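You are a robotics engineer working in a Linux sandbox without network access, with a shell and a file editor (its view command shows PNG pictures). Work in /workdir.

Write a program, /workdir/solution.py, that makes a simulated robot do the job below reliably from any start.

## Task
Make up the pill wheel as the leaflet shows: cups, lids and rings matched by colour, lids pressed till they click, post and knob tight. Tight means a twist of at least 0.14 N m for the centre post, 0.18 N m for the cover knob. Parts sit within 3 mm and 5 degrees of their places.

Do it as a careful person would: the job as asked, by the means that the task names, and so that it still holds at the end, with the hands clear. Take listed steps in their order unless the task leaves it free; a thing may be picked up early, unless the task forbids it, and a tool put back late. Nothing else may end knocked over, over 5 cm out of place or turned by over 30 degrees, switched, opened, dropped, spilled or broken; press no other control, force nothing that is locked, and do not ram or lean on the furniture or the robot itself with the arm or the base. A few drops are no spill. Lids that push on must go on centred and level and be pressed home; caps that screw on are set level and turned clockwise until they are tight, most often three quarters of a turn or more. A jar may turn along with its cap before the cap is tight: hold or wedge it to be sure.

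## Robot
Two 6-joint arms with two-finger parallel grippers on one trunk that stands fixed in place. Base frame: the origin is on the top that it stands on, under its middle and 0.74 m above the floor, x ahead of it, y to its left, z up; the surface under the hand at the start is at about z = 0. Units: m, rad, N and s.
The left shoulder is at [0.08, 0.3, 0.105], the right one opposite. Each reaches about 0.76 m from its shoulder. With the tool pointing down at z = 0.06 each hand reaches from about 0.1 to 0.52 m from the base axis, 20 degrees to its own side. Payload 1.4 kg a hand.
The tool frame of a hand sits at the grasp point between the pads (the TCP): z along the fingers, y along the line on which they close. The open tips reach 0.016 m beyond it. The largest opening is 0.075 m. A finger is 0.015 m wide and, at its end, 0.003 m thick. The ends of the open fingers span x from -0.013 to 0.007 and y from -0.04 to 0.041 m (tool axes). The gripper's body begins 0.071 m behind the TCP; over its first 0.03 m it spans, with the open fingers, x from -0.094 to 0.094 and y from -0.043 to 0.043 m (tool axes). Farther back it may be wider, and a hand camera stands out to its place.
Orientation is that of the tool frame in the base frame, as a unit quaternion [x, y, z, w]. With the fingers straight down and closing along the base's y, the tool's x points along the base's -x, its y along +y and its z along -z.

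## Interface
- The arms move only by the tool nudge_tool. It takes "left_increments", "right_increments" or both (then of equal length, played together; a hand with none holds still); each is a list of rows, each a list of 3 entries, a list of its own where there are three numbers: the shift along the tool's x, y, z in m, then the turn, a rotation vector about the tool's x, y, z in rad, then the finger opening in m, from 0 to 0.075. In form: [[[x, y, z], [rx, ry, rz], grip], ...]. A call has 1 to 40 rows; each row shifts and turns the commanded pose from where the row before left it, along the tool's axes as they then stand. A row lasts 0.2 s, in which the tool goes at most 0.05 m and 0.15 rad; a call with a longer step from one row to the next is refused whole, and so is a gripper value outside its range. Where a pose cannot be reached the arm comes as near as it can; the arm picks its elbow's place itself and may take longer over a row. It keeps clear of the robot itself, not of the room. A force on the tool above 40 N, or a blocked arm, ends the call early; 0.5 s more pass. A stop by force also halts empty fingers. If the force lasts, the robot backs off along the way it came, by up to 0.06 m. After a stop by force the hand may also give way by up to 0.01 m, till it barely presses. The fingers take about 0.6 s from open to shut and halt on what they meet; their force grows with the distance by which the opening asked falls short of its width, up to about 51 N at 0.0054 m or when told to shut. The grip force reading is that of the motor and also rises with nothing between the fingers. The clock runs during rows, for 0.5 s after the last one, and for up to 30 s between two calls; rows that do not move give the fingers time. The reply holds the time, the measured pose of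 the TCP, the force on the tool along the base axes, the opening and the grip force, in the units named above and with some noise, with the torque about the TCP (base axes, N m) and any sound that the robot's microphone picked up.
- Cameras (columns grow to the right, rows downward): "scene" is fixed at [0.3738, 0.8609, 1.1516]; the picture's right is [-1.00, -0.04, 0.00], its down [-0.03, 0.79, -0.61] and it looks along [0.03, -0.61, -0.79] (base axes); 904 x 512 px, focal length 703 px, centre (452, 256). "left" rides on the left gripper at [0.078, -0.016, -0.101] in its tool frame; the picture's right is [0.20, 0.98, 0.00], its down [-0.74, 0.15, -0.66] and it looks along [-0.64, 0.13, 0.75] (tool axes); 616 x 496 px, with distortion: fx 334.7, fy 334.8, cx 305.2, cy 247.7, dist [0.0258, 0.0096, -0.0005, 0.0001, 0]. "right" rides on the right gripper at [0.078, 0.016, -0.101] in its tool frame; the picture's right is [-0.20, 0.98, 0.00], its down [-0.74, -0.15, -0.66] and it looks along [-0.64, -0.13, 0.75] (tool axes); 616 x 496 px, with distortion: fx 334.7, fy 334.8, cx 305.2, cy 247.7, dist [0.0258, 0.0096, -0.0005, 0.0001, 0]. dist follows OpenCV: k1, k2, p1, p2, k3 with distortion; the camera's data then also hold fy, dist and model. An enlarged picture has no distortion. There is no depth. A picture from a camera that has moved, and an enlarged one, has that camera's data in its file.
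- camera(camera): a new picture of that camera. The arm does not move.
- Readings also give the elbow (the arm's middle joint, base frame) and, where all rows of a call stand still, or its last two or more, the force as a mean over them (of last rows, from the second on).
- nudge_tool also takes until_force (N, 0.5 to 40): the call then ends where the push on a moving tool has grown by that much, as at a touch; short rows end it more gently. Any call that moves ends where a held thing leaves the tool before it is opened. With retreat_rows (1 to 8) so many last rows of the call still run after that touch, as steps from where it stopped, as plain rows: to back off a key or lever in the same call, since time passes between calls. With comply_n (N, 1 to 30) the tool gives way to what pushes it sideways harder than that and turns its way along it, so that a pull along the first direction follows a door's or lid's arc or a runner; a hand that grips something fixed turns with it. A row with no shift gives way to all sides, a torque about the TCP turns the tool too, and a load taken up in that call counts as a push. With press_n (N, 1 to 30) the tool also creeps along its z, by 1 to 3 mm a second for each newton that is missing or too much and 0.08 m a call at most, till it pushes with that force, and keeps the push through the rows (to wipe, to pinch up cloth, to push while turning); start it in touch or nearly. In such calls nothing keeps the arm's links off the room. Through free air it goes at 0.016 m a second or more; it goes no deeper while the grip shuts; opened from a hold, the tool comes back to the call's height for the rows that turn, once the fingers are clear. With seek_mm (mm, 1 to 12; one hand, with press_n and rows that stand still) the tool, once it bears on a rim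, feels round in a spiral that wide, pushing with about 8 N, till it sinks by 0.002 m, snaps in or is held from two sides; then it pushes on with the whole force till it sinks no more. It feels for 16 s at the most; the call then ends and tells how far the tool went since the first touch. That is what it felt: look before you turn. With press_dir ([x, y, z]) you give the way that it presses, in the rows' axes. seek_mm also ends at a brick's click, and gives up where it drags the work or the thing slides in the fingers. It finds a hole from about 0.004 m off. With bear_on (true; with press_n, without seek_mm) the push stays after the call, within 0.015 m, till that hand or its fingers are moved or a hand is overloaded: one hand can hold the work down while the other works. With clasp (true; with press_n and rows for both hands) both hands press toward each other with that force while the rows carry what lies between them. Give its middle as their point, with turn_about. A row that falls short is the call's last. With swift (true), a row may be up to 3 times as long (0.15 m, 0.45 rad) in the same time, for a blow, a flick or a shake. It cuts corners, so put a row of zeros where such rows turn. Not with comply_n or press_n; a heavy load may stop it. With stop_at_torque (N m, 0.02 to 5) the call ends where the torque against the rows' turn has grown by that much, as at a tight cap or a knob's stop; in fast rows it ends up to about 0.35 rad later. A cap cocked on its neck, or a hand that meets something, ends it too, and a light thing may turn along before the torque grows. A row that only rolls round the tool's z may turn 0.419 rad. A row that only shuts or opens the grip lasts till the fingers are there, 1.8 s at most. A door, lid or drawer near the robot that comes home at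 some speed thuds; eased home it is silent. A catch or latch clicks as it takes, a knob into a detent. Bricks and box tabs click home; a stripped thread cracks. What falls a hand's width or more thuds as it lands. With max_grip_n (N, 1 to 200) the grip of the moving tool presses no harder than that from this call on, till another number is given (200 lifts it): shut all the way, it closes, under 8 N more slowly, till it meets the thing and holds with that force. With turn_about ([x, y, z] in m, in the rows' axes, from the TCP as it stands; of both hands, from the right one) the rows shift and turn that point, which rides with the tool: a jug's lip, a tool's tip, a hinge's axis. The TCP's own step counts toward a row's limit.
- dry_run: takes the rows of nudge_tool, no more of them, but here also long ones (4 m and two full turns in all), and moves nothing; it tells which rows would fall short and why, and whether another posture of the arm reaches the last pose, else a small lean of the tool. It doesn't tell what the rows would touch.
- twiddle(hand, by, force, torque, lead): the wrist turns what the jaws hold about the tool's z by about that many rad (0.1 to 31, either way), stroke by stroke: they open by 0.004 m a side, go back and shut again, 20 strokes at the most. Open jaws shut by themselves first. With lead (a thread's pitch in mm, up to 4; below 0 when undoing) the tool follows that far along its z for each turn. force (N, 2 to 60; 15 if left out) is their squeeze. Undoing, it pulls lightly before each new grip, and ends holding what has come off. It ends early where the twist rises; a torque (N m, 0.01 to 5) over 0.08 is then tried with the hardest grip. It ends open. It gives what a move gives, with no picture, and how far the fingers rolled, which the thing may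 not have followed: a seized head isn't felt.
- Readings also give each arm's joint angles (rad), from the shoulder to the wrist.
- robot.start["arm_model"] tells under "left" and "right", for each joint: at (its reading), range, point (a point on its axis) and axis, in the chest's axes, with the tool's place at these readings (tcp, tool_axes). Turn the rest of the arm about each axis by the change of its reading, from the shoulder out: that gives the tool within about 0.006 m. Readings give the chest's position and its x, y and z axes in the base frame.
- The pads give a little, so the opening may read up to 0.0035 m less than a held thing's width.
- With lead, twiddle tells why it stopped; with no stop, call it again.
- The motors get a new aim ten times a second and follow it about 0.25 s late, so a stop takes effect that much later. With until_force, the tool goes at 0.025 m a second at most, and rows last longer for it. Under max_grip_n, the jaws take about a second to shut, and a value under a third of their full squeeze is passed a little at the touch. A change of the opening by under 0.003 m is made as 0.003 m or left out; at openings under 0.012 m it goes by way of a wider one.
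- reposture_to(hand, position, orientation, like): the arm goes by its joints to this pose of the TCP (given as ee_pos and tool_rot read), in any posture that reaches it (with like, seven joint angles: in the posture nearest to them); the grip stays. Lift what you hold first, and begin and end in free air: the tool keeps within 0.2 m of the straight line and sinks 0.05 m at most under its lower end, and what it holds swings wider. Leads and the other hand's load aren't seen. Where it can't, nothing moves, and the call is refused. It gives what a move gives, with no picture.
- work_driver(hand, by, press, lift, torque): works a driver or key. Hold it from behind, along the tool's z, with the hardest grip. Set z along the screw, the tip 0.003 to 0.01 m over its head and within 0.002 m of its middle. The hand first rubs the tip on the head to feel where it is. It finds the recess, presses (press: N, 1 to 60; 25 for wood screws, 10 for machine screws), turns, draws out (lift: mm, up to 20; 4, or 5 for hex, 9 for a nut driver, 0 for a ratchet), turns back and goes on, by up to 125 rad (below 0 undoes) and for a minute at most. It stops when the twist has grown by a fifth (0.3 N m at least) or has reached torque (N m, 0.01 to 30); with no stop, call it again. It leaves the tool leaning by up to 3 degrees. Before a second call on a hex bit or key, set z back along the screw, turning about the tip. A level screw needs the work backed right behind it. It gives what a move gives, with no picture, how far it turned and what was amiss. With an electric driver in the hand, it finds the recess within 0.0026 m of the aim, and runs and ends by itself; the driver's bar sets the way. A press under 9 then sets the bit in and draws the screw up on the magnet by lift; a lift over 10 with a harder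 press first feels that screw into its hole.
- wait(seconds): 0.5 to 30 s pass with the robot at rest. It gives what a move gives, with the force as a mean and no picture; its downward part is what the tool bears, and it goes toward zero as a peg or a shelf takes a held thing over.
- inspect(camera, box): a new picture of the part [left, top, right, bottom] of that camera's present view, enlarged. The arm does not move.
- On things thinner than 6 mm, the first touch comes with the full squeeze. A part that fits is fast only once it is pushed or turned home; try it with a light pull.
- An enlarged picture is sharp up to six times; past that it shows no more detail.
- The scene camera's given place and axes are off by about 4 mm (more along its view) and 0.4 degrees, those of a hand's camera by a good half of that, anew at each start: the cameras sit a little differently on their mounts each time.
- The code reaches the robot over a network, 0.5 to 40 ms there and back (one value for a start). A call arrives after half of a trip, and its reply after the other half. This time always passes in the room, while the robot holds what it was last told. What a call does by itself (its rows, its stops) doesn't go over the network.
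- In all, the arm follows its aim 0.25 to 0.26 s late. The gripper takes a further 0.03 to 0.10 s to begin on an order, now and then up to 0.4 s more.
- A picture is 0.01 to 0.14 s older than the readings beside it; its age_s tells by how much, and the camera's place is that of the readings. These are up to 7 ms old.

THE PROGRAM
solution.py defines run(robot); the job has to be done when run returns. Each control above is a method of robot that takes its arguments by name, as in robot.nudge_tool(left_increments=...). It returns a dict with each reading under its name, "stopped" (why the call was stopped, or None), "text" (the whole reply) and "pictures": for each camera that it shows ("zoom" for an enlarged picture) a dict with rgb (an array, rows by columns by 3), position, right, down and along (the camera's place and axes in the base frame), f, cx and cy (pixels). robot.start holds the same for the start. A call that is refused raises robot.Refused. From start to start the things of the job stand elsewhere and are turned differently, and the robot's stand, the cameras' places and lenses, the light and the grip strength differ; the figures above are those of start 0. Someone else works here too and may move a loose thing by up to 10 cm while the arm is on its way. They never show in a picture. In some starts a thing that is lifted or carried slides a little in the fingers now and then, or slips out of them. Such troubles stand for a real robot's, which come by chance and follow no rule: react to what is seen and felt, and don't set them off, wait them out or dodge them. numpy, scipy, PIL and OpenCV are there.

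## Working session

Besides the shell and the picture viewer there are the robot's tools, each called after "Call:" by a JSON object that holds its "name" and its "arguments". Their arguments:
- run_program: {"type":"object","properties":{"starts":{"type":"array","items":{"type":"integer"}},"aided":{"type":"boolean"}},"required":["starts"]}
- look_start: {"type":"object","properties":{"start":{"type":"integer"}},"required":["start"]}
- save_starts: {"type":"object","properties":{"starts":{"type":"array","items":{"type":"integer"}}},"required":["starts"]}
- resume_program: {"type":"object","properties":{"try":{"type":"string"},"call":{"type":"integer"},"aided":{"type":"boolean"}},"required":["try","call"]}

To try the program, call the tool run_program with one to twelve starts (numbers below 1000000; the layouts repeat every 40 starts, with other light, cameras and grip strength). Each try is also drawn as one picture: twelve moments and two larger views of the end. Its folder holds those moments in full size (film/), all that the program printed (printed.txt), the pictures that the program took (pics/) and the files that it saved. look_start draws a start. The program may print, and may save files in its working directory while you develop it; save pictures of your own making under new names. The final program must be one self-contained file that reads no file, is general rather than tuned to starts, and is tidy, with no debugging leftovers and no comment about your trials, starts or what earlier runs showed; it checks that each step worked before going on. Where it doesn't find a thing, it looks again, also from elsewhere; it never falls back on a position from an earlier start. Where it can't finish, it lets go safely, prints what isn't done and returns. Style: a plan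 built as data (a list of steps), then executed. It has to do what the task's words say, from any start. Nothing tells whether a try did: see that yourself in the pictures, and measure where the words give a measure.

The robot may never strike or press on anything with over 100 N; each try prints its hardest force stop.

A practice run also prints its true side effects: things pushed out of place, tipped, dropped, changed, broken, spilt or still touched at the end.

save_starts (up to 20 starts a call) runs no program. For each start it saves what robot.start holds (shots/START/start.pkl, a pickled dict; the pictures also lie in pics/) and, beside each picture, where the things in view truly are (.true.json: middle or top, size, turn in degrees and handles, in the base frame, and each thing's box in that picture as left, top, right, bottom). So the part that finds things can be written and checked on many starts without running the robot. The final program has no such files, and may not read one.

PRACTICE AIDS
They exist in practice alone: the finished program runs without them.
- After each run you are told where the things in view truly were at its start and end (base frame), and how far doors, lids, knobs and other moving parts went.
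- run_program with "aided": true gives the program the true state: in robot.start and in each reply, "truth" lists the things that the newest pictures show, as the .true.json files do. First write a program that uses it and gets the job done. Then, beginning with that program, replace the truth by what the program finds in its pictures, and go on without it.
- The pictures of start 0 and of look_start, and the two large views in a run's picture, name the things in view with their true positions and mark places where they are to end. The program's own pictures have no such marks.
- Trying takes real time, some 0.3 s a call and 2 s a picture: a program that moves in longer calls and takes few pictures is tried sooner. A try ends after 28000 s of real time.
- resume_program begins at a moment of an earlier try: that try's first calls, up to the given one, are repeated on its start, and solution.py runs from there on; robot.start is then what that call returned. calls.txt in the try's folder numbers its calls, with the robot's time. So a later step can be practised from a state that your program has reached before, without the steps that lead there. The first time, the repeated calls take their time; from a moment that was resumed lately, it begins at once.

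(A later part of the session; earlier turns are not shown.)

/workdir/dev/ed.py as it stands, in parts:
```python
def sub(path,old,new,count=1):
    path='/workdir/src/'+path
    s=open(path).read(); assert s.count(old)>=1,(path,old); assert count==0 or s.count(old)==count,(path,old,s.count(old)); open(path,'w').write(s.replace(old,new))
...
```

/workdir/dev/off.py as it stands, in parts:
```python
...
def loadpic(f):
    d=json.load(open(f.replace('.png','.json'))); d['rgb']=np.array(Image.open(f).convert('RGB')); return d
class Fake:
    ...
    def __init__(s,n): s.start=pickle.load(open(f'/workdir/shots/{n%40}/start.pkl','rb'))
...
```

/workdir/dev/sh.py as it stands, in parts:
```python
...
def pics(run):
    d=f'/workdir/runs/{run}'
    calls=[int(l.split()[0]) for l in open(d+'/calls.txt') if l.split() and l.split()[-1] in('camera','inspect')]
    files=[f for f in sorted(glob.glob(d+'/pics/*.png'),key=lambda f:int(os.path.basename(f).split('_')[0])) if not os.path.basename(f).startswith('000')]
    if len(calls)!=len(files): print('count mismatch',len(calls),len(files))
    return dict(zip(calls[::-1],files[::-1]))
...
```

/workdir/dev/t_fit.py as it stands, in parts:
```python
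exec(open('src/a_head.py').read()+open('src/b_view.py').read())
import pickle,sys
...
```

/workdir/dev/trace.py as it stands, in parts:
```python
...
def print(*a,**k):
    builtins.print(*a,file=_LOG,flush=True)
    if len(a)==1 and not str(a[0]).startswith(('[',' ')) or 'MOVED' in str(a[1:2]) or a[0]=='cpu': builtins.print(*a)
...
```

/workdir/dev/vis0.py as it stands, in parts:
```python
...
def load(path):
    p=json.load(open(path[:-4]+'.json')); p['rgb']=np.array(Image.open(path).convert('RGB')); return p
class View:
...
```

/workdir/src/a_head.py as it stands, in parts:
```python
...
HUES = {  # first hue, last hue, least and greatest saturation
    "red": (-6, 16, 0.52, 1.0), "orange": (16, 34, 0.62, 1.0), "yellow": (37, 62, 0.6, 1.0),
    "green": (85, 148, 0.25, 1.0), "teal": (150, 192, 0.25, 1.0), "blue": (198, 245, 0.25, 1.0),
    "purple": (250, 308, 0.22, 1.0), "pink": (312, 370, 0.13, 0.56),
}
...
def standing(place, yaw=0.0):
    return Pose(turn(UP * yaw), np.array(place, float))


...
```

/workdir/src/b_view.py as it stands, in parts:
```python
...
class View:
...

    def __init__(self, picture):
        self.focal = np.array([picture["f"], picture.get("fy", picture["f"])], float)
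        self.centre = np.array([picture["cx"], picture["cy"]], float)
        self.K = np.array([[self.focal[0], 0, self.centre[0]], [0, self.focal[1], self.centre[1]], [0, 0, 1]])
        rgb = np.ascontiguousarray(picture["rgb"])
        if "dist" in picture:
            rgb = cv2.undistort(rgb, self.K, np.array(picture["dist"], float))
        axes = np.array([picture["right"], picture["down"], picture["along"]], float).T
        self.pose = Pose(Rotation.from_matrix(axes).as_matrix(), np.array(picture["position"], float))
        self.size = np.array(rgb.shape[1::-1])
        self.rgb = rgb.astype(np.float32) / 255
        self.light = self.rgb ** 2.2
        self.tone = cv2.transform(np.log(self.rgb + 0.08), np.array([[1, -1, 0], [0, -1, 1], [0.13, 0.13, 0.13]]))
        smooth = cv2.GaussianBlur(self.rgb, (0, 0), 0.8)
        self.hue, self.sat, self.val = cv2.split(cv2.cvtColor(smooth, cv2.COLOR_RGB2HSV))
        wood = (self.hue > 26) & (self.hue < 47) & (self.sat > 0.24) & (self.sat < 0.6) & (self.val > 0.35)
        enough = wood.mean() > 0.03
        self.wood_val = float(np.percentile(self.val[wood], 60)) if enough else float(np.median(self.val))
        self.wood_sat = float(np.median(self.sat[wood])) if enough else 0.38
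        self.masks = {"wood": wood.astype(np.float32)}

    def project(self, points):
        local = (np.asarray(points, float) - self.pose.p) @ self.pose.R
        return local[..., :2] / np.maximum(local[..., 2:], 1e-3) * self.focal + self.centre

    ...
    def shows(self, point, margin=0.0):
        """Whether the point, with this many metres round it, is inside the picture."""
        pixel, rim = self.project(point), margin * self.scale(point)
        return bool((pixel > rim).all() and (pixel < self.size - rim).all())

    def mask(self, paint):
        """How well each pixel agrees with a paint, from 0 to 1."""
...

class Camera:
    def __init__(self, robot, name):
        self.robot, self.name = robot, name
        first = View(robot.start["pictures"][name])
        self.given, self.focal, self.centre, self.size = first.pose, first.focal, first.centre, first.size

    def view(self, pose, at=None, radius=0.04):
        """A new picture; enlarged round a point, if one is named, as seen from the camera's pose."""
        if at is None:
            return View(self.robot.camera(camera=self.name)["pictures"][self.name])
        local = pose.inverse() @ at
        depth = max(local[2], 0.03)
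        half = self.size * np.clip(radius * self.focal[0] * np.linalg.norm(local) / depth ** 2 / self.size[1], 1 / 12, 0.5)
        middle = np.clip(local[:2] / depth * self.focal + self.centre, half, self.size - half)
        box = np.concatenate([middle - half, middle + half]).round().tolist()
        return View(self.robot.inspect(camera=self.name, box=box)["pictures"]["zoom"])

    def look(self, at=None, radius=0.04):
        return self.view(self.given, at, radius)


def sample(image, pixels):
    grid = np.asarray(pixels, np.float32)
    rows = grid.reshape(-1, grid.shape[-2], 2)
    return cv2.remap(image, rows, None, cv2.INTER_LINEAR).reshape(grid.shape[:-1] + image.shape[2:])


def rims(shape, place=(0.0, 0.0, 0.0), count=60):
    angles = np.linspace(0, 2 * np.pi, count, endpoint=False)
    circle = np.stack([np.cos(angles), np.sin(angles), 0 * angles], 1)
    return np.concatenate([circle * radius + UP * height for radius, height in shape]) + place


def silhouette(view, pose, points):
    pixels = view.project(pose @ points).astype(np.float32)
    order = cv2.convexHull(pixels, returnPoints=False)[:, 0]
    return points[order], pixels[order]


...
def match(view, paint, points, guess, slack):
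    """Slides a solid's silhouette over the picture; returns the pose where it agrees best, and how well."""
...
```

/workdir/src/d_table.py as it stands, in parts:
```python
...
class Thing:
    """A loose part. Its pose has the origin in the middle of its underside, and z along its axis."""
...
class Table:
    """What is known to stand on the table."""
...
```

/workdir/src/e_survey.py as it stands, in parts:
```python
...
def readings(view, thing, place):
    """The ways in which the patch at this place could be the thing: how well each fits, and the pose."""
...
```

View /workdir/view/a.png

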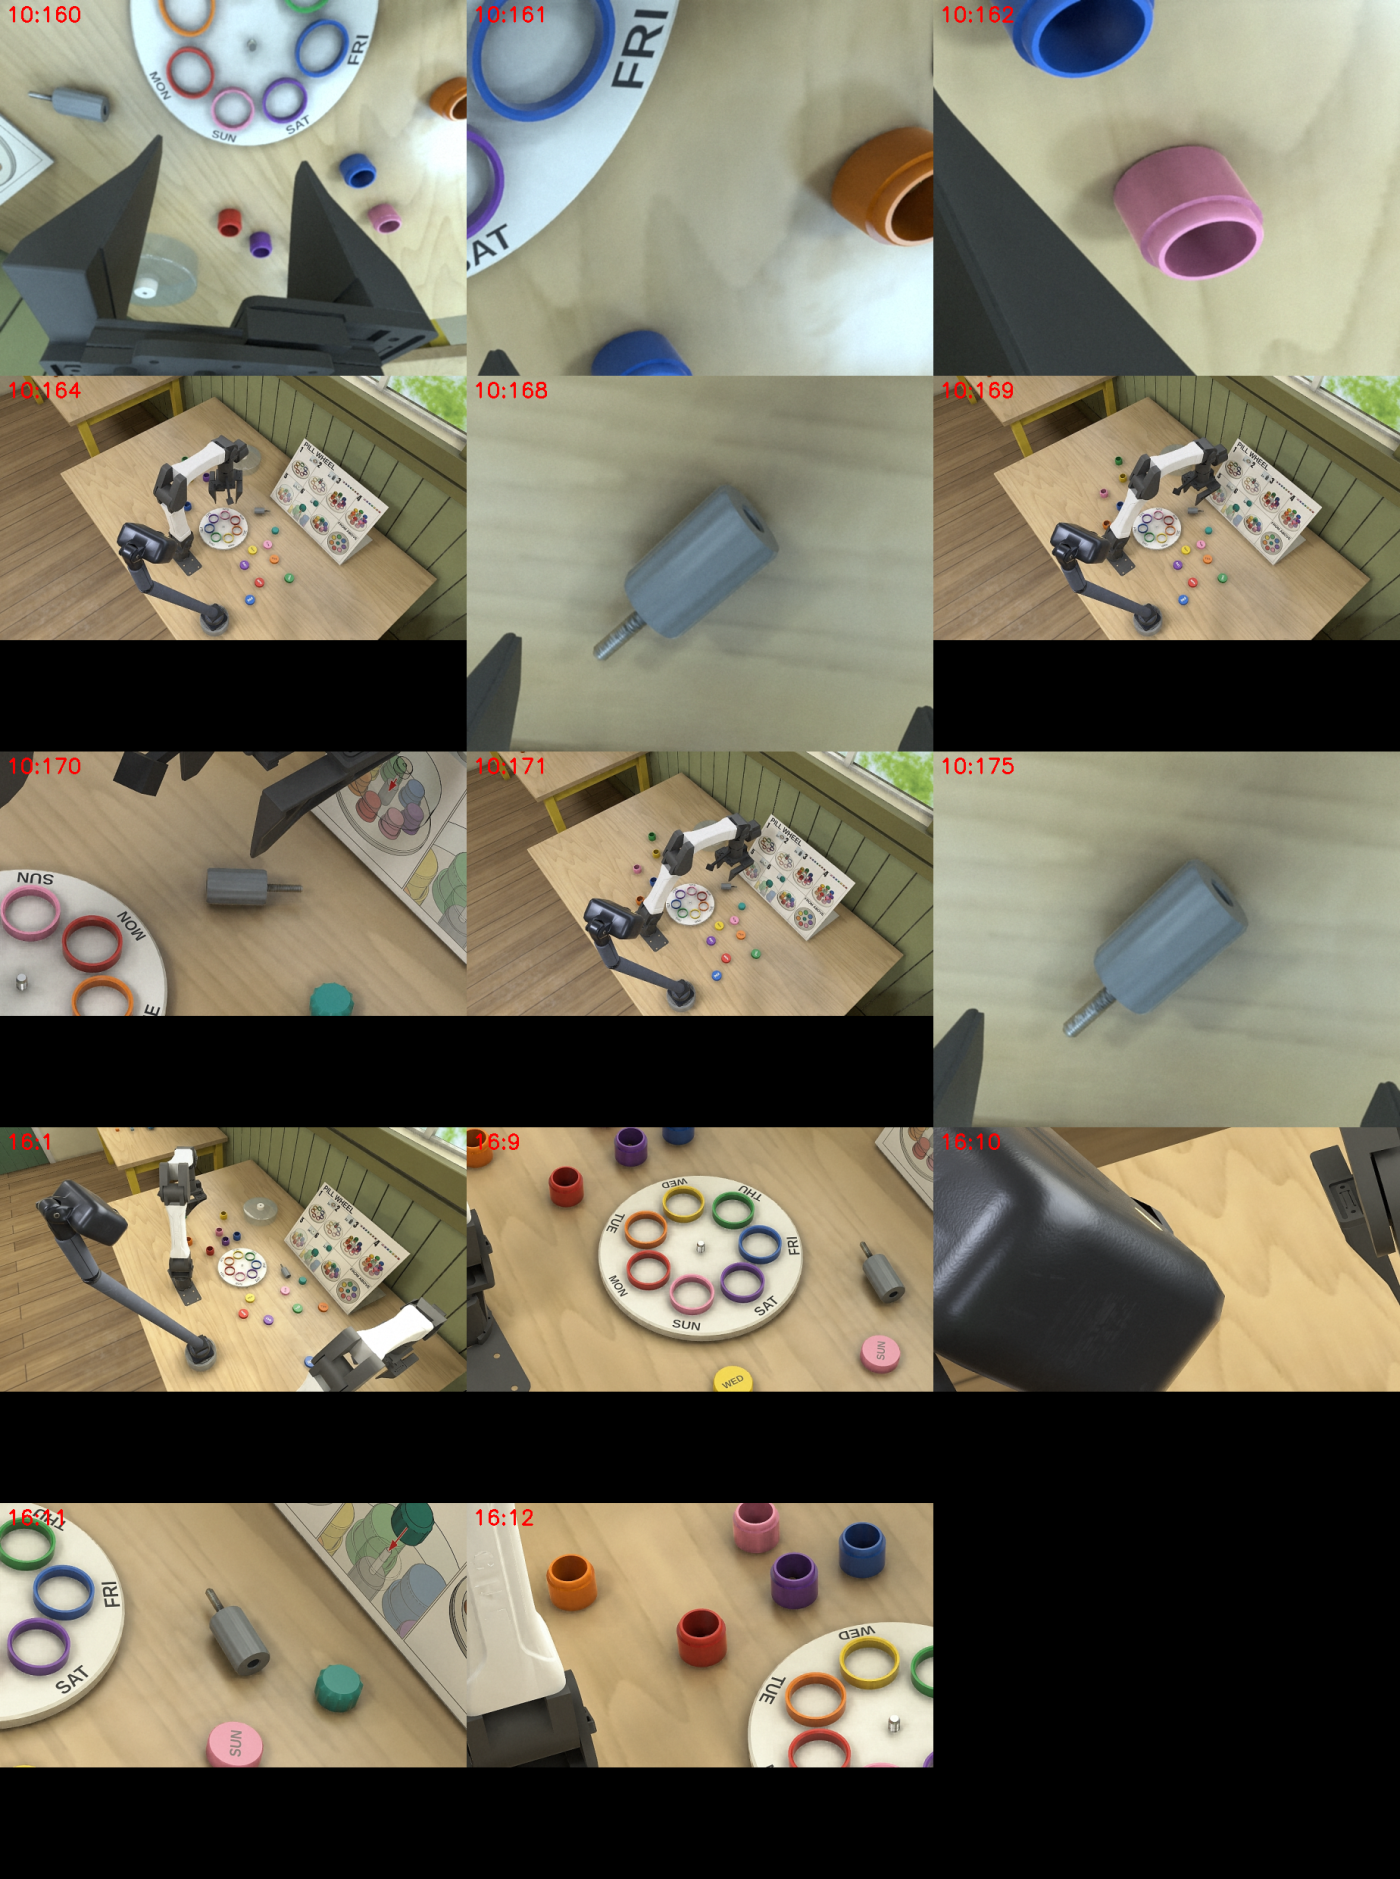

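```bash
cd /workdir && cat > /tmp/t.py <<'E'
exec(open('/workdir/dev/off.py').read())
def chroma(px): 
    m=np.median(px.reshape(-1,3).astype(float),0); l=np.log(px.reshape(-1,3).astype(float)+1); return np.array([np.median(l[:,0]-l[:,1]),np.median(l[:,2]-l[:,1]),m[1]/255])
rows=[]
for n in range(40):
    s=Fake(n).start; out=[]
    for c in ('left','right'):
        rgb=s['pictures'][c]['rgb']; low=rgb[400:490,200:420]; dark=low[low.max(2)<np.percentile(low.max(2),70)]
        top=rgb[:200]; out+= [*chroma(dark)[:2],*chroma(top)[:2]]
    v=View(s['pictures']['scene']); g=np.array([[x,y,0] for x in np.arange(0.1,0.45,0.01) for y in np.arange(-0.2,0.45,0.01)])
    px=sample(v.rgb,v.project(g))*255; out+=[*chroma(px)]
    rows.append(out); print(n,np.array(out))
rows=np.array(rows); print(rows.mean(0),rows.std(0)); print((rows[:,2:4]-rows[:,0:2]).std(0),(rows[:,6:8]-rows[:,4:6]).std(0),np.median(rows[:,6:8]-rows[:,4:6],0))
for run in ('029_start10','029_start16','029_start14'):
    P=pics(run); print(run)
    L=[n for n in sorted(P) if 'left' in P[n]]
    for n in L[::max(1,len(L)//8)]:
        rgb=loadpic(P[n])['rgb']; low=rgb[430:490,200:420]; dark=low[low.max(2)<np.percentile(low.max(2),70)]
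        print('  ',n,chroma(dark),chroma(rgb[:200]))
E
python /tmp/t.py
```

```text
0 [ 0.05 -0.14  0.14 -0.3   0.06 -0.15  0.14 -0.31  0.13 -0.29  0.72]
1 [ 0.08 -0.19  0.15 -0.32  0.06 -0.14  0.15 -0.32  0.14 -0.32  0.67]
2 [ 0.11 -0.18  0.15 -0.26  0.06 -0.16  0.16 -0.38  0.17 -0.33  0.67]
3 [ 0.07 -0.13  0.16 -0.28  0.09 -0.18  0.17 -0.34  0.14 -0.24  0.58]
4 [ 0.05 -0.13  0.13 -0.29  0.07 -0.1   0.16 -0.27  0.14 -0.28  0.67]
5 [ 0.06 -0.13  0.12 -0.25  0.14 -0.17  0.19 -0.31  0.12 -0.22  0.69]
6 [ 0.07 -0.17  0.14 -0.27  0.11 -0.18  0.17 -0.29  0.12 -0.25  0.6 ]
7 [ 0.11 -0.17  0.17 -0.3   0.04 -0.17  0.13 -0.34  0.15 -0.31  0.55]
8 [ 0.07 -0.22  0.12 -0.28  0.1  -0.24  0.13 -0.27  0.14 -0.29  0.67]
9 [ 0.08 -0.21  0.14 -0.3   0.08 -0.13  0.16 -0.3   0.12 -0.24  0.71]
10 [-0.11  0.   -0.01 -0.15  0.01 -0.06  0.11 -0.24  0.12 -0.21  0.65]
11 [ 0.06 -0.15  0.13 -0.3   0.1  -0.21  0.18 -0.39  0.22 -0.39  0.68]
12 [ 0.1  -0.21  0.16 -0.29  0.11 -0.2   0.16 -0.3   0.17 -0.32  0.61]
13 [ 0.07 -0.15  0.12 -0.18  0.08 -0.17  0.16 -0.32  0.12 -0.24  0.62]
14 [ 0.08 -0.12  0.15 -0.27  0.08 -0.15  0.16 -0.33  0.19 -0.32  0.64]
15 [ 0.14 -0.2   0.2  -0.32  0.07 -0.21  0.15 -0.38  0.16 -0.31  0.65]
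16 [ 0.1  -0.21  0.15 -0.32  0.11 -0.19  0.18 -0.33  0.12 -0.26  0.78]
17 [ 0.06 -0.17  0.15 -0.33  0.03 -0.17  0.17 -0.42  0.15 -0.36  0.51]
18 [ 0.12 -0.17  0.22 -0.37  0.12 -0.18  0.21 -0.4   0.19 -0.37  0.54]
19 [ 0.06 -0.11  0.16 -0.3   0.14 -0.16  0.23 -0.38  0.16 -0.31  0.58]
20 [ 0.12 -0.16  0.18 -0.3   0.12 -0.18  0.19 -0.33  0.19 -0.3   0.72]
21 [ 0.05 -0.17  0.14 -0.31  0.06 -0.19  0.13 -0.32  0.12 -0.29  0.72]
22 [ 0.06 -0.08  0.17 -0.27  0.07 -0.08  0.18 -0.32  0.13 -0.26  0.59]
23 [ 0.08 -0.14  0.15 -0.26 -0.05 -0.05  0.08 -0.3   0.13 -0.33  0.58]
24 [ 0.11 -0.13  0.17 -0.27  0.15 -0.22  0.22 -0.39  0.18 -0.34  0.57]
25 [ 0.1  -0.15  0.17 -0.31  0.14 -0.23  0.22 -0.4   0.18 -0.33  0.67]
26 [ 0.1  -0.19  0.19 -0.37  0.1  -0.18  0.2  -0.4   0.16 -0.33  0.63]
27 [ 0.15 -0.21  0.21 -0.36  0.1  -0.13  0.19 -0.35  0.21 -0.32  0.59]
28 [ 0.11 -0.19  0.18 -0.34  0.14 -0.2   0.21 -0.37  0.14 -0.31  0.66]
29 [ 0.12 -0.24  0.23 -0.44  0.12 -0.21  0.23 -0.44  0.17 -0.39  0.55]
30 [ 0.09 -0.15  0.2  -0.36  0.05 -0.12  0.18 -0.38  0.16 -0.34  0.53]
31 [ 0.12 -0.13  0.19 -0.28  0.1  -0.21  0.18 -0.35  0.21 -0.32  0.66]
32 [ 0.07 -0.1   0.16 -0.29  0.1  -0.13  0.2  -0.35  0.18 -0.3   0.58]
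33 [ 0.12 -0.1   0.19 -0.24  0.07 -0.13  0.18 -0.36  0.13 -0.25  0.72]
34 [ 0.02 -0.12  0.09 -0.23  0.09 -0.14  0.16 -0.28  0.18 -0.25  0.64]
35 [ 0.1  -0.22  0.18 -0.38  0.13 -0.2   0.23 -0.42  0.2  -0.37  0.54]
36 [ 0.09 -0.14  0.15 -0.26  0.11 -0.23  0.06 -0.37  0.15 -0.26  0.7 ]
37 [ 0.12 -0.17  0.18 -0.28  0.06 -0.16  0.16 -0.37  0.17 -0.33  0.55]
38 [ 0.17 -0.21  0.27 -0.42  0.11 -0.17  0.22 -0.38  0.23 -0.35  0.54]
39 [ 0.03 -0.11  0.13 -0.26  0.04 -0.14  0.13 -0.33  0.1  -0.26  0.62]
[ 0.08 -0.16  0.16 -0.3   0.09 -0.17  0.17 -0.35  0.16 -0.3   0.63] [0.04 0.05 0.04 0.05 0.04 0.04 0.04 0.05 0.03 0.04 0.07]
[0.02 0.04] [0.03 0.05] [ 0.09 -0.18]
029_start10
   33 [-0.1  -0.02  0.25] [-0.02 -0.    0.89]
   41 [-0.1  -0.03  0.22] [-0.03  0.    0.7 ]
   50 [-0.14  0.04  0.29] [-0.05 -0.04  0.73]
   58 [-0.1  -0.03  0.21] [-0.03 -0.11  0.75]
   66 [-0.06 -0.08  0.19] [-0.03 -0.1   0.77]
   127 [-0.11  0.01  0.26] [-0.02 -0.12  0.79]
   137 [-0.12  0.01  0.24] [-0.01 -0.14  0.8 ]
   149 [-0.1  -0.02  0.23] [-0.03 -0.12  0.73]
   160 [-0.11 -0.02  0.22] [-0.03 -0.1   0.74]
029_start16
   36 [ 0.1  -0.21  0.22] [ 0.13 -0.23  0.78]
   182 [ 0.13 -0.28  0.18] [ 0.14 -0.27  0.73]
   349 [ 0.11 -0.21  0.2 ] [ 0.11 -0.21  0.75]
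   471 [ 0.07 -0.16  0.22] [ 0.15 -0.31  0.7 ]
   622 [ 0.06 -0.14  0.28] [ 0.15 -0.32  0.78]
   771 [ 0.09 -0.18  0.27] [ 0.14 -0.3   0.78]
   907 [ 0.1  -0.22  0.19] [ 0.13 -0.26  0.62]
   1059 [ 0.11 -0.23  0.19] [ 0.13 -0.24  0.66]
   1195 [ 0.14 -0.29  0.16] [ 0.05 -0.41  0.45]
029_start14
   32 [ 0.09 -0.15  0.24] [ 0.15 -0.28  0.7 ]
   114 [ 0.08 -0.12  0.26] [ 0.16 -0.3   0.71]
   207 [ 0.07 -0.16  0.19] [ 0.09 -0.11  0.52]
   294 [ 0.07 -0.13  0.19] [ 0.06 -0.12  0.49]
   369 [ 0.08 -0.17  0.2 ] [ 0.09 -0.11  0.57]
   464 [ 0.08 -0.16  0.22] [ 0.16 -0.31  0.65]
   560 [ 0.08 -0.17  0.2 ] [ 0.09 -0.11  0.6 ]
   629 [ 0.12 -0.2   0.21] [ 0.16 -0.26  0.61]
   726 [ 0.07 -0.14  0.25] [ 0.15 -0.29  0.68]
```

```bash
cd /workdir && grep -v "^      " runs/029_start16/trace.txt | sed -n '24,50p' | cut -c1-170; grep yellow runs/029_start16/trace.txt | head -3; cat > /tmp/t.py <<'E'
exec(open('/workdir/dev/off.py').read())
run='029_start16'; P=pics(run); table=Table(Fake(16)); lid=table.lids['yellow']; cup=table.cups['yellow']
place=np.array([0.254,0.115,0])
for n in sorted(P):
    if n>330: break
    v=View(loadpic(P[n]))
    if v.shows(place,0.02):
        scene=v.pose.p[2]>0.6
        pose,sc=match(v,'yellow',lid.points,standing(place),0.03)
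        px=v.project(pose@rims(((0.013,0.011),)))
        print(n,P[n][-14:],'scene' if scene else 'hand','match %.2f'%sc,'hsv',[round(float(np.median(sample(a,px))),2) for a in (v.hue,v.sat,v.val)],'wood %.2f %.2f'%(v.wood_sat,v.wood_val),[round(readings(v,t,pose.p*[1,1,0])[0][0],2) for t in (lid,cup)])
E
python /tmp/t.py | head -60
```

```text
[ 112   92.2s]   -> [ -6.56  18.21  -4.44  -9.78  34.62  50.47  -3.42  -3.5    3.03 -12.92  -2.88   6.48  18.95   2.86  -9.46  -0.91] [-0.43 -2.46  0.62]
[ 112   92.2s] find_all None
[ 112   92.2s]  search [0.35 0.15 0.  ]
find the parts: not found: yellow lid
[ 335  343.8s] recover
[ 335  343.8s]  find_all None
[ 335  343.8s]   search [0.35 0.15 0.  ]
find the parts: not found: yellow lid
[ 559  598.7s] recover
[ 559  598.7s]  find_all None
[ 559  598.7s]   search [0.35 0.15 0.  ]
find the parts: not found: yellow lid
[ 782  856.0s] recover
[ 782  856.0s]  find_all None
[ 782  856.0s]   search [0.35 0.15 0.  ]
find the parts: not found: yellow lid
[1006 1111.6s] recover
[1006 1111.6s]  find_all None
[1006 1111.6s]   search [0.35 0.15 0.  ]
find the parts: not found: yellow lid
Not done: find the parts
cpu 317 calls 1232 time 1376.8
       yellow cup: off [-3.79 -0.02 -1.03] tilt 0/0
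       yellow lid: None truth [0.254, 0.115, 0.006]
find the parts: not found: yellow lid
1 /001_scene.png scene match 0.19 hsv [55.36, 0.5, 0.98] wood 0.39 0.74 [np.float64(0.0), np.float64(-0.25)]
4 /005_scene.png scene match 0.19 hsv [55.45, 0.5, 0.98] wood 0.39 0.76 [np.float64(0.0), np.float64(-0.25)]
7 /008_scene.png scene match 0.18 hsv [56.26, 0.49, 0.99] wood 0.39 0.76 [np.float64(0.0), np.float64(-0.25)]
8 /009_scene.png scene match 0.18 hsv [56.41, 0.49, 0.99] wood 0.39 0.76 [np.float64(0.0), np.float64(-0.25)]
20 s/021_zoom.png scene match 0.80 hsv [50.45, 0.62, 0.96] wood 0.37 0.82 [np.float64(0.97), np.float64(0.25)]
30 /031_scene.png scene match 0.19 hsv [56.45, 0.49, 0.99] wood 0.39 0.76 [np.float64(0.0), np.float64(-0.25)]
36 s/038_left.png hand match 0.72 hsv [53.71, 0.65, 1.0] wood 0.37 0.83 [np.float64(0.54), np.float64(0.05)]
40 s/042_left.png hand match 0.88 hsv [51.8, 0.73, 1.0] wood 0.39 0.83 [np.float64(0.56), np.float64(0.14)]
44 s/047_left.png hand match 0.91 hsv [53.07, 0.7, 1.0] wood 0.39 0.83 [np.float64(0.73), np.float64(0.22)]
48 s/051_left.png hand match 0.95 hsv [50.75, 0.75, 0.97] wood 0.39 0.79 [np.float64(0.83), np.float64(0.33)]
68 s/075_left.png hand match 0.86 hsv [52.35, 0.67, 1.0] wood 0.39 0.78 [np.float64(0.7), np.float64(0.14)]
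69 /076_scene.png scene match 0.22 hsv [54.98, 0.54, 0.98] wood 0.39 0.74 [np.float64(0.0), np.float64(-0.25)]
76 /085_right.png hand match 0.90 hsv [52.17, 0.74, 1.0] wood 0.39 0.86 [np.float64(0.97), np.float64(0.23)]
92 /102_right.png hand match 0.58 hsv [58.95, 0.6, 1.0] wood 0.39 0.90 [np.float64(0.92), np.float64(0.19)]
96 /107_right.png hand match 0.94 hsv [58.43, 0.68, 1.0] wood 0.40 0.92 [np.float64(0.73), np.float64(0.39)]
100 /111_right.png hand match 0.32 hsv [52.37, 0.44, 1.0] wood 0.40 0.82 [np.float64(0.53), np.float64(-0.25)]
104 /115_right.png hand match 0.04 hsv [34.96, 0.41, 0.42] wood 0.40 0.80 [np.float64(0.0), np.float64(-0.25)]
108 /120_right.png hand match 0.85 hsv [57.18, 0.66, 1.0] wood 0.39 0.90 [np.float64(0.92), np.float64(0.25)]
113 /126_scene.png scene match 0.18 hsv [54.06, 0.52, 0.98] wood 0.40 0.68 [np.float64(0.0), np.float64(-0.25)]
117 /131_scene.png scene match 0.19 hsv [56.06, 0.49, 0.99] wood 0.39 0.76 [np.float64(0.0), np.float64(-0.25)]
134 s/150_left.png hand match 0.17 hsv [55.26, 0.46, 0.94] wood 0.37 0.88 [np.float64(0.0), np.float64(-0.25)]
170 s/190_left.png hand match 0.17 hsv [38.82, 0.47, 0.57] wood 0.35 0.92 [np.float64(0.38), np.float64(-0.25)]
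```

Call:
{"name": "save_starts", "arguments": {"starts": [1000,1001,1002,1003,1004,1005,1006,1007,1008,1009,1010,1011,1012,1013,1014,1015,1016,1017,1018,1019]}}

```text
shots/1000: start.pkl, pics/000_scene.true.json, pics/000_right.true.json, pics/000_left.true.json
shots/1001: start.pkl, pics/000_scene.true.json, pics/000_right.true.json, pics/000_left.true.json
shots/1002: start.pkl, pics/000_scene.true.json, pics/000_right.true.json, pics/000_left.true.json
shots/1003: start.pkl, pics/000_scene.true.json, pics/000_right.true.json, pics/000_left.true.json
shots/1004: start.pkl, pics/000_scene.true.json, pics/000_right.true.json, pics/000_left.true.json
shots/1005: start.pkl, pics/000_scene.true.json, pics/000_right.true.json, pics/000_left.true.json
shots/1006: start.pkl, pics/000_scene.true.json, pics/000_right.true.json, pics/000_left.true.json
shots/1007: start.pkl, pics/000_scene.true.json, pics/000_right.true.json, pics/000_left.true.json
shots/1008: start.pkl, pics/000_scene.true.json, pics/000_right.true.json, pics/000_left.true.json
shots/1009: start.pkl, pics/000_scene.true.json, pics/000_right.true.json, pics/000_left.true.json
shots/1010: start.pkl, pics/000_scene.true.json, pics/000_right.true.json, pics/000_left.true.json
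shots/1011: start.pkl, pics/000_scene.true.json, pics/000_right.true.json, pics/000_left.true.json
shots/1012: start.pkl, pics/000_scene.true.json, pics/000_right.true.json, pics/000_left.true.json
shots/1013: start.pkl, pics/000_scene.true.json, pics/000_right.true.json, pics/000_left.true.json
shots/1014: start.pkl, pics/000_scene.true.json, pics/000_right.true.json, pics/000_left.true.json
shots/1015: start.pkl, pics/000_scene.true.json, pics/000_right.true.json, pics/000_left.true.json
shots/1016: start.pkl, pics/000_scene.true.json, pics/000_right.true.json, pics/000_left.true.json
shots/1017: start.pkl, pics/000_scene.true.json, pics/000_right.true.json, pics/000_left.true.json
shots/1018: start.pkl, pics/000_scene.true.json, pics/000_right.true.json, pics/000_left.true.json
shots/1019: start.pkl, pics/000_scene.true.json, pics/000_right.true.json, pics/000_left.true.json
```

Call:
{"name": "save_starts", "arguments": {"starts": [1020,1021,1022,1023,1024,1025,1026,1027,1028,1029,1030,1031,1032,1033,1034,1035,1036,1037,1038,1039]}}

```text
shots/1020: start.pkl, pics/000_scene.true.json, pics/000_right.true.json, pics/000_left.true.json
shots/1021: start.pkl, pics/000_scene.true.json, pics/000_right.true.json, pics/000_left.true.json
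shots/1022: start.pkl, pics/000_scene.true.json, pics/000_right.true.json, pics/000_left.true.json
shots/1023: start.pkl, pics/000_scene.true.json, pics/000_right.true.json, pics/000_left.true.json
shots/1024: start.pkl, pics/000_scene.true.json, pics/000_right.true.json, pics/000_left.true.json
shots/1025: start.pkl, pics/000_scene.true.json, pics/000_right.true.json, pics/000_left.true.json
shots/1026: start.pkl, pics/000_scene.true.json, pics/000_right.true.json, pics/000_left.true.json
shots/1027: start.pkl, pics/000_scene.true.json, pics/000_right.true.json, pics/000_left.true.json
shots/1028: start.pkl, pics/000_scene.true.json, pics/000_right.true.json, pics/000_left.true.json
shots/1029: start.pkl, pics/000_scene.true.json, pics/000_right.true.json, pics/000_left.true.json
shots/1030: start.pkl, pics/000_scene.true.json, pics/000_right.true.json, pics/000_left.true.json
shots/1031: start.pkl, pics/000_scene.true.json, pics/000_right.true.json, pics/000_left.true.json
shots/1032: start.pkl, pics/000_scene.true.json, pics/000_right.true.json, pics/000_left.true.json
shots/1033: start.pkl, pics/000_scene.true.json, pics/000_right.true.json, pics/000_left.true.json
shots/1034: start.pkl, pics/000_scene.true.json, pics/000_right.true.json, pics/000_left.true.json
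shots/1035: start.pkl, pics/000_scene.true.json, pics/000_right.true.json, pics/000_left.true.json
shots/1036: start.pkl, pics/000_scene.true.json, pics/000_right.true.json, pics/000_left.true.json
shots/1037: start.pkl, pics/000_scene.true.json, pics/000_right.true.json, pics/000_left.true.json
shots/1038: start.pkl, pics/000_scene.true.json, pics/000_right.true.json, pics/000_left.true.json
shots/1039: start.pkl, pics/000_scene.true.json, pics/000_right.true.json, pics/000_left.true.json
```

Call:
{"name": "save_starts", "arguments": {"starts": [1040,1041,1042,1043,1044,1045,1046,1047,1048,1049,1050,1051,1052,1053,1054,1055,1056,1057,1058,1059]}}

```text
shots/1040: start.pkl, pics/000_scene.true.json, pics/000_right.true.json, pics/000_left.true.json
shots/1041: start.pkl, pics/000_scene.true.json, pics/000_right.true.json, pics/000_left.true.json
shots/1042: start.pkl, pics/000_scene.true.json, pics/000_right.true.json, pics/000_left.true.json
shots/1043: start.pkl, pics/000_scene.true.json, pics/000_right.true.json, pics/000_left.true.json
shots/1044: start.pkl, pics/000_scene.true.json, pics/000_right.true.json, pics/000_left.true.json
shots/1045: start.pkl, pics/000_scene.true.json, pics/000_right.true.json, pics/000_left.true.json
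shots/1046: start.pkl, pics/000_scene.true.json, pics/000_right.true.json, pics/000_left.true.json
shots/1047: start.pkl, pics/000_scene.true.json, pics/000_right.true.json, pics/000_left.true.json
shots/1048: start.pkl, pics/000_scene.true.json, pics/000_right.true.json, pics/000_left.true.json
shots/1049: start.pkl, pics/000_scene.true.json, pics/000_right.true.json, pics/000_left.true.json
shots/1050: start.pkl, pics/000_scene.true.json, pics/000_right.true.json, pics/000_left.true.json
shots/1051: start.pkl, pics/000_scene.true.json, pics/000_right.true.json, pics/000_left.true.json
shots/1052: start.pkl, pics/000_scene.true.json, pics/000_right.true.json, pics/000_left.true.json
shots/1053: start.pkl, pics/000_scene.true.json, pics/000_right.true.json, pics/000_left.true.json
shots/1054: start.pkl, pics/000_scene.true.json, pics/000_right.true.json, pics/000_left.true.json
shots/1055: start.pkl, pics/000_scene.true.json, pics/000_right.true.json, pics/000_left.true.json
shots/1056: start.pkl, pics/000_scene.true.json, pics/000_right.true.json, pics/000_left.true.json
shots/1057: start.pkl, pics/000_scene.true.json, pics/000_right.true.json, pics/000_left.true.json
shots/1058: start.pkl, pics/000_scene.true.json, pics/000_right.true.json, pics/000_left.true.json
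shots/1059: start.pkl, pics/000_scene.true.json, pics/000_right.true.json, pics/000_left.true.json
```

Call:
{"name": "save_starts", "arguments": {"starts": [1060,1061,1062,1063,1064,1065,1066,1067,1068,1069,1070,1071,1072,1073,1074,1075,1076,1077,1078,1079]}}

```text
shots/1060: start.pkl, pics/000_scene.true.json, pics/000_right.true.json, pics/000_left.true.json
shots/1061: start.pkl, pics/000_scene.true.json, pics/000_right.true.json, pics/000_left.true.json
shots/1062: start.pkl, pics/000_scene.true.json, pics/000_right.true.json, pics/000_left.true.json
shots/1063: start.pkl, pics/000_scene.true.json, pics/000_right.true.json, pics/000_left.true.json
shots/1064: start.pkl, pics/000_scene.true.json, pics/000_right.true.json, pics/000_left.true.json
shots/1065: start.pkl, pics/000_scene.true.json, pics/000_right.true.json, pics/000_left.true.json
shots/1066: start.pkl, pics/000_scene.true.json, pics/000_right.true.json, pics/000_left.true.json
shots/1067: start.pkl, pics/000_scene.true.json, pics/000_right.true.json, pics/000_left.true.json
shots/1068: start.pkl, pics/000_scene.true.json, pics/000_right.true.json, pics/000_left.true.json
shots/1069: start.pkl, pics/000_scene.true.json, pics/000_right.true.json, pics/000_left.true.json
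shots/1070: start.pkl, pics/000_scene.true.json, pics/000_right.true.json, pics/000_left.true.json
shots/1071: start.pkl, pics/000_scene.true.json, pics/000_right.true.json, pics/000_left.true.json
shots/1072: start.pkl, pics/000_scene.true.json, pics/000_right.true.json, pics/000_left.true.json
shots/1073: start.pkl, pics/000_scene.true.json, pics/000_right.true.json, pics/000_left.true.json
shots/1074: start.pkl, pics/000_scene.true.json, pics/000_right.true.json, pics/000_left.true.json
shots/1075: start.pkl, pics/000_scene.true.json, pics/000_right.true.json, pics/000_left.true.json
shots/1076: start.pkl, pics/000_scene.true.json, pics/000_right.true.json, pics/000_left.true.json
shots/1077: start.pkl, pics/000_scene.true.json, pics/000_right.true.json, pics/000_left.true.json
shots/1078: start.pkl, pics/000_scene.true.json, pics/000_right.true.json, pics/000_left.true.json
shots/1079: start.pkl, pics/000_scene.true.json, pics/000_right.true.json, pics/000_left.true.json
```

```bash
cd /workdir && cp -r src old/src_029 && cat dev/ed.py && python - <<'E'
import sys; sys.path.insert(0,'dev')
from ed import *
sub('src/b_view.py','''    def __init__(self, picture):
''','''    def __init__(self, picture, gains=(1.0, 1.0, 1.0)):
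''')
sub('src/b_view.py','''        self.rgb = rgb.astype(np.float32) / 255
''','''        self.rgb = np.minimum(rgb * np.float32(gains) / 255, 1)
''')
sub('src/b_view.py','''        self.given, self.focal, self.centre, self.size = first.pose, first.focal, first.centre, first.size
''','''        self.given, self.focal, self.centre, self.size = first.pose, first.focal, first.centre, first.size
        # The colour cast shows on the table, or on the gripper at the foot of a hand's picture.
        if name == "scene":
            spots = list(itertools.product(np.arange(0.1, 0.45, 0.01), np.arange(-0.2, 0.45, 0.01), [0.0]))
            self.gains = white_balance(sample(first.rgb, first.project(spots)), WOOD_TINT)
        else:
            self.gains = white_balance(first.rgb[-70:-6, self.size[0] // 3:-self.size[0] // 3], GRIPPER_TINT)
''')
sub('src/b_view.py','["pictures"][self.name])','["pictures"][self.name], self.gains)')
sub('src/b_view.py','["pictures"]["zoom"])','["pictures"]["zoom"], self.gains)')
sub('src/b_view.py','''class Camera:
''','''def white_balance(colours, tint):
    """Gains for red, green and blue that give these colours the tint they have in plain light."""
    levels = np.log(colours.reshape(-1, 3) + 0.004)
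    cast = np.median(levels - levels[:, 1:2], axis=0) - np.log(tint)
    return np.exp(-0.8 * (cast - cast.mean()))


class Camera:
''')
sub('src/a_head.py','''
UP = np''','''WOOD_TINT, GRIPPER_TINT = (1.17, 1.0, 0.74), (1.09, 1.0, 0.85)

UP = np''')
E
python -c "
import json;print(json.load(open('/workdir/shots/1000/pics/000_left.true.json')))" | cut -c1-700
cat > /tmp/t.py <<'E'
exec(open('/workdir/dev/off.py').read())
from multiprocessing import Pool
def one(n):
    s=pickle.load(open(f'/workdir/shots/{n}/start.pkl','rb'))
    class R: start=s
    out=[]
    for c in ('scene','left','right'):
        cam=Camera(R,c); v=View(s['pictures'][c],cam.gains)
        T=json.load(open(f'/workdir/shots/{n}/pics/000_{c}.true.json'))
        T=T if isinstance(T,list) else T['things']
        w=v.masks['wood']>0
        out.append((n,c,'gain',np.log(cam.gains[0]/cam.gains[1]),np.log(cam.gains[2]/cam.gains[1]),v.wood_val,v.wood_sat,w.mean()))
        for t in T:
            nm=t['name']; kind='lid' if nm.endswith('lid') else 'cup' if nm.endswith('cup') else 'knob' if 'knob' in nm else None
            if not kind: continue
            paint='teal' if kind=='knob' else nm.split()[0]; th=Thing(kind,paint); pose=standing([*t['centre'][:2],0])
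            l,tp,r,b=t['box']
            if l<3 or tp<3 or r>v.size[0]-3 or b>v.size[1]-3: continue
            px=silhouette(v,pose,th.points)[1]; size=px.max(0)-px.min(0)
            if abs(size[0]/(r-l)-1)>0.2 or abs(size[1]/(b-tp)-1)>0.2: continue
            mid=np.array([(l+r)/2,(tp+b)/2]); 
            if c!='scene':
                mid=cv2.undistortPoints(mid.reshape(1,1,2),v.K,np.array(s['pictures'][c]['dist']),P=v.K)[0,0]
            px=(px-(px.max(0)+px.min(0))/2)*0.8+mid
            m=np.zeros(v.hue.shape,np.uint8); cv2.fillConvexPoly(m,np.round(px).astype(np.int32),1); m=m>0
            h=(v.hue[m]-HUES[paint][0]+90)%360+HUES[paint][0]-90
            out.append((n,c,paint+' '+kind,np.median(h),np.median(v.sat[m]),np.median(v.val[m]),v.mask(paint)[m].mean(),0))
    return out
if __name__=='__main__':
    with Pool(2) as p: R=sum(p.map(one,list(range(40))+list(range(1000,1080))),[])
    pickle.dump(R,open('/tmp/col.pkl','wb'))
    G=np.array([r[3:] for r in R if r[2]=='gain']); print(np.percentile(G,[0,1,5,50,95,99,100],axis=0))
    for k in sorted({r[2] for r in R}-{'gain'}):
        A=np.array([r[3:7] for r in R if r[2]==k]); print(k,len(A),'hue',np.percentile(A[:,0],[0,3,50,97,100]).round(),'sat',np.percentile(A[:,1],[0,3,50,97,100]),'mask',np.percentile(A[:,3],[0,3,10,50]))
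    for r in R:
        if r[2]!='gain' and r[6]<0.6: print(r[:3],np.array(r[3:7]))
E
OMP_NUM_THREADS=1 python /tmp/t.py
```

```text
def sub(path,old,new,count=1):
    path='/workdir/src/'+path
    s=open(path).read(); assert s.count(old)>=1,(path,old); assert count==0 or s.count(old)==count,(path,old,s.count(old)); open(path,'w').write(s.replace(old,new))
def between(path,start,end,new):
    path='/workdir/src/'+path
    s=open(path).read(); i=s.index(start); j=len(s) if end is None else s.index(end,i); open(path,'w').write(s[:i]+new+s[j:])
{'time_s': 0.0, 'things': [{'name': 'pill wheel base', 'centre': [0.361, 0.046, 0.013], 'size': [0.2, 0.2, 0.025], 'yaw': -134.0, 'tilt': 0, 'foot_top_z': [0.0, 0.025], 'box': [-17, -14, 29, 126]}, {'name': 'red pill cup', 'centre': [0.532, 0.105, 0.014], 'size': [0.035, 0.035, 0.028], 'yaw': -10.0, 'tilt': 0, 'foot_top_z': [0.0, 0.028], 'box': [-9, 221, 54, 276]}, {'name': 'orange pill cup', 'centre': [0.333, 0.292, 0.014], 'size': [0.035, 0.035, 0.028], 'yaw': -5.0, 'tilt': 0, 'foot_top_z': [0.0, 0.028], 'box': [283, -5, 355, 49]}, {'name': 'yellow pill cup', 'centre': [0.605, 0.163, 0.014], 'size': [0.035, 0.035, 0.028], 'yaw': 164.0, 'tilt': 0, 'foot_top_z': [0.0, 0.028]}, {'name': 'greeTraceback (most recent call last):
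  File "<stdin>", line 3, in <module>
  File "/workdir/dev/ed.py", line 3, in sub
    s=open(path).read(); assert s.count(old)>=1,(path,old); assert count==0 or s.count(old)==count,(path,old,s.count(old)); open(path,'w').write(s.replace(old,new))
      ~~~~^^^^^^
FileNotFoundError: [Errno 2] No such file or directory: '/workdir/src/src/b_view.py'
multiprocessing.pool.RemoteTraceback: 
"""
Traceback (most recent call last):
  File "/tmp/t.py", line 8, in one
    cam=Camera(R,c); v=View(s['pictures'][c],cam.gains)
                                             ^^^^^^^^^
AttributeError: 'Camera' object has no attribute 'gains'
"""

The above exception was the direct cause of the following exception:

Traceback (most recent call last):
  File "/tmp/t.py", line 30, in <module>
    with Pool(2) as p: R=sum(p.map(one,list(range(40))+list(range(1000,1080))),[])
                             ~~~~~^^^^^^^^^^^^^^^^^^^^^^^^^^^^^^^^^^^^^^^^^^^^
AttributeError: 'Camera' object has no attribute 'gains'
```

```bash
cd /workdir && python - <<'E'
import sys; sys.path.insert(0,'dev')
from ed import *
sub('b_view.py','''    def __init__(self, picture):
''','''    def __init__(self, picture, gains=(1.0, 1.0, 1.0)):
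''')
sub('b_view.py','''        self.rgb = rgb.astype(np.float32) / 255
''','''        self.rgb = np.minimum(rgb * np.float32(gains) / 255, 1)
''')
sub('b_view.py','''        self.given, self.focal, self.centre, self.size = first.pose, first.focal, first.centre, first.size
''','''        self.given, self.focal, self.centre, self.size = first.pose, first.focal, first.centre, first.size
        # The colour cast shows on the table, or on the gripper at the foot of a hand's picture.
        if name == "scene":
            spots = list(itertools.product(np.arange(0.1, 0.45, 0.01), np.arange(-0.2, 0.45, 0.01), [0.0]))
            self.gains = white_balance(sample(first.rgb, first.project(spots)), WOOD_TINT)
        else:
            self.gains = white_balance(first.rgb[-70:-6, self.size[0] // 3:-self.size[0] // 3], GRIPPER_TINT)
''')
sub('b_view.py','["pictures"][self.name])','["pictures"][self.name], self.gains)')
sub('b_view.py','["pictures"]["zoom"])','["pictures"]["zoom"], self.gains)')
sub('b_view.py','''class Camera:
''','''def white_balance(colours, tint):
    """Gains for red, green and blue that give these colours the tint they have in plain light."""
    levels = np.log(colours.reshape(-1, 3) + 0.004)
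    cast = np.median(levels - levels[:, 1:2], axis=0) - np.log(tint)
    return np.exp(-0.8 * (cast - cast.mean()))


class Camera:
''')
sub('a_head.py','''
UP = np''','''WOOD_TINT, GRIPPER_TINT = (1.17, 1.0, 0.74), (1.09, 1.0, 0.85)

UP = np''')
E
sed -i "s/if not kind: continue/if not kind or 'box' not in t: continue/" /tmp/t.py; OMP_NUM_THREADS=1 python /tmp/t.py 2>&1 | cut -c1-200 | head -120
```

```text
[[-0.07 -0.15  0.49  0.33  0.05]
 [-0.06 -0.1   0.52  0.35  0.33]
 [-0.04 -0.08  0.57  0.37  0.37]
 [ 0.   -0.01  0.7   0.41  0.52]
 [ 0.05  0.06  0.9   0.46  0.62]
 [ 0.08  0.07  0.95  0.47  0.68]
 [ 0.16  0.1   1.    0.5   0.72]]
blue cup 153 hue [218. 219. 221. 229. 393.] sat [0.06 0.36 0.57 0.65 0.67] mask [0.2  0.55 0.73 0.92]
blue lid 110 hue [215. 216. 219. 222. 223.] sat [0.28 0.35 0.53 0.66 0.7 ] mask [0.58 0.68 0.72 0.81]
green cup 129 hue [ 94. 103. 112. 118. 122.] sat [0.44 0.46 0.55 0.59 0.61] mask [0.65 0.78 0.86 0.97]
green lid 127 hue [102. 107. 120. 126. 133.] sat [0.31 0.35 0.47 0.54 0.56] mask [0.77 0.81 0.84 0.87]
orange cup 133 hue [21. 22. 25. 26. 27.] sat [0.61 0.73 0.86 0.9  0.91] mask [0.49 0.69 0.8  0.98]
orange lid 121 hue [22. 22. 27. 29. 30.] sat [0.55 0.58 0.78 0.86 0.88] mask [0.21 0.31 0.73 1.  ]
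pink cup 163 hue [344. 347. 351. 361. 389.] sat [0.14 0.38 0.43 0.46 0.49] mask [0.34 0.71 0.87 0.97]
pink lid 119 hue [336. 342. 346. 359. 362.] sat [0.19 0.22 0.35 0.4  0.45] mask [0.73 0.91 0.95 1.  ]
purple cup 178 hue [274. 277. 284. 304. 397.] sat [0.26 0.37 0.48 0.53 0.59] mask [0.   0.54 0.74 0.91]
purple lid 104 hue [272. 274. 278. 293. 301.] sat [0.26 0.29 0.45 0.53 0.54] mask [0.5  0.66 0.71 0.83]
red cup 144 hue [ 6.  6.  8. 12. 33.] sat [0.2  0.62 0.8  0.85 0.86] mask [0.23 0.63 0.82 0.97]
red lid 109 hue [ 4.  5.  7.  9. 11.] sat [0.43 0.53 0.71 0.76 0.79] mask [0.29 0.58 0.71 0.79]
teal knob 19 hue [157. 159. 165. 170. 171.] sat [0.36 0.39 0.53 0.59 0.59] mask [0.59 0.61 0.68 0.9 ]
yellow cup 164 hue [42. 43. 45. 46. 46.] sat [0.36 0.73 0.85 0.89 0.9 ] mask [0.16 0.8  0.89 1.  ]
yellow lid 103 hue [44. 46. 48. 54. 58.] sat [0.47 0.56 0.74 0.82 0.83] mask [0.2  0.31 0.94 1.  ]
(0, 'left', 'blue cup') [392.48   0.32   0.36   0.28]
(5, 'scene', 'orange cup') [25.73  0.61  0.42  0.49]
(5, 'scene', 'orange lid') [25.95  0.63  0.96  0.58]
(9, 'scene', 'orange lid') [26.66  0.61  0.94  0.33]
(10, 'scene', 'orange cup') [25.14  0.71  0.5   0.55]
(15, 'scene', 'orange cup') [25.63  0.66  0.45  0.59]
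(16, 'scene', 'yellow lid') [54.19  0.54  0.96  0.2 ]
(16, 'scene', 'blue lid') [219.86   0.28   0.78   0.58]
(27, 'scene', 'teal knob') [162.97   0.36   0.5    0.59]
(34, 'scene', 'yellow lid') [44.46  0.59  0.86  0.33]
(1000, 'scene', 'pink cup') [388.94   0.14   0.29   0.37]
(1000, 'left', 'blue cup') [392.93   0.3    0.38   0.26]
(1003, 'left', 'purple cup') [392.38   0.38   0.24   0.18]
(1004, 'scene', 'purple lid') [297.18   0.3    0.56   0.5 ]
(1005, 'scene', 'purple cup') [294.44   0.26   0.35   0.51]
(1007, 'scene', 'pink cup') [380.17   0.39   0.39   0.34]
(1007, 'scene', 'red lid') [7.48 0.43 0.88 0.29]
(1007, 'scene', 'orange lid') [23.72  0.56  0.85  0.33]
(1012, 'left', 'red cup') [32.51  0.39  0.32  0.34]
(1023, 'scene', 'purple cup') [396.84   0.26   0.34   0.  ]
(1025, 'scene', 'blue cup') [339.19   0.06   0.31   0.2 ]
(1025, 'scene', 'pink cup') [365.     0.25   0.45   0.54]
(1026, 'scene', 'purple cup') [304.09   0.44   0.32   0.6 ]
(1038, 'scene', 'yellow cup') [42.8   0.36  0.62  0.16]
(1039, 'scene', 'yellow lid') [54.07  0.47  0.96  0.28]
(1040, 'left', 'blue cup') [392.5    0.3    0.32   0.25]
(1042, 'scene', 'purple cup') [308.53   0.36   0.26   0.49]
(1042, 'scene', 'yellow lid') [46.08  0.62  0.77  0.58]
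(1043, 'scene', 'orange lid') [26.85  0.62  0.89  0.45]
(1043, 'left', 'purple cup') [390.62   0.37   0.37   0.14]
(1045, 'scene', 'red cup') [18.2   0.2   0.4   0.23]
(1047, 'left', 'red cup') [15.14  0.62  0.4   0.5 ]
(1052, 'left', 'red cup') [30.09  0.4   0.28  0.42]
(1053, 'scene', 'purple cup') [304.55   0.4    0.33   0.58]
(1053, 'scene', 'red lid') [9.63 0.51 0.84 0.39]
(1053, 'scene', 'orange lid') [23.67  0.59  0.88  0.4 ]
(1053, 'scene', 'purple lid') [297.08   0.29   0.64   0.56]
(1054, 'scene', 'orange lid') [25.37  0.6   0.94  0.28]
(1055, 'scene', 'orange lid') [27.28  0.55  0.97  0.28]
(1055, 'scene', 'yellow lid') [52.56  0.55  0.96  0.33]
(1056, 'scene', 'purple cup') [305.15   0.45   0.23   0.52]
(1056, 'scene', 'red lid') [8.27 0.52 0.87 0.58]
(1056, 'scene', 'yellow lid') [44.7   0.6   0.85  0.44]
(1060, 'scene', 'blue cup') [233.18   0.33   0.29   0.47]
(1065, 'scene', 'red lid') [8.14 0.61 0.87 0.59]
(1066, 'scene', 'orange lid') [24.08  0.57  0.89  0.21]
(1066, 'scene', 'yellow lid') [44.83  0.57  0.88  0.21]
(1068, 'scene', 'orange lid') [22.28  0.55  0.73  0.22]
(1079, 'scene', 'red lid') [8.15 0.47 0.97 0.31]
(1079, 'scene', 'yellow lid') [49.88  0.56  0.96  0.31]
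```

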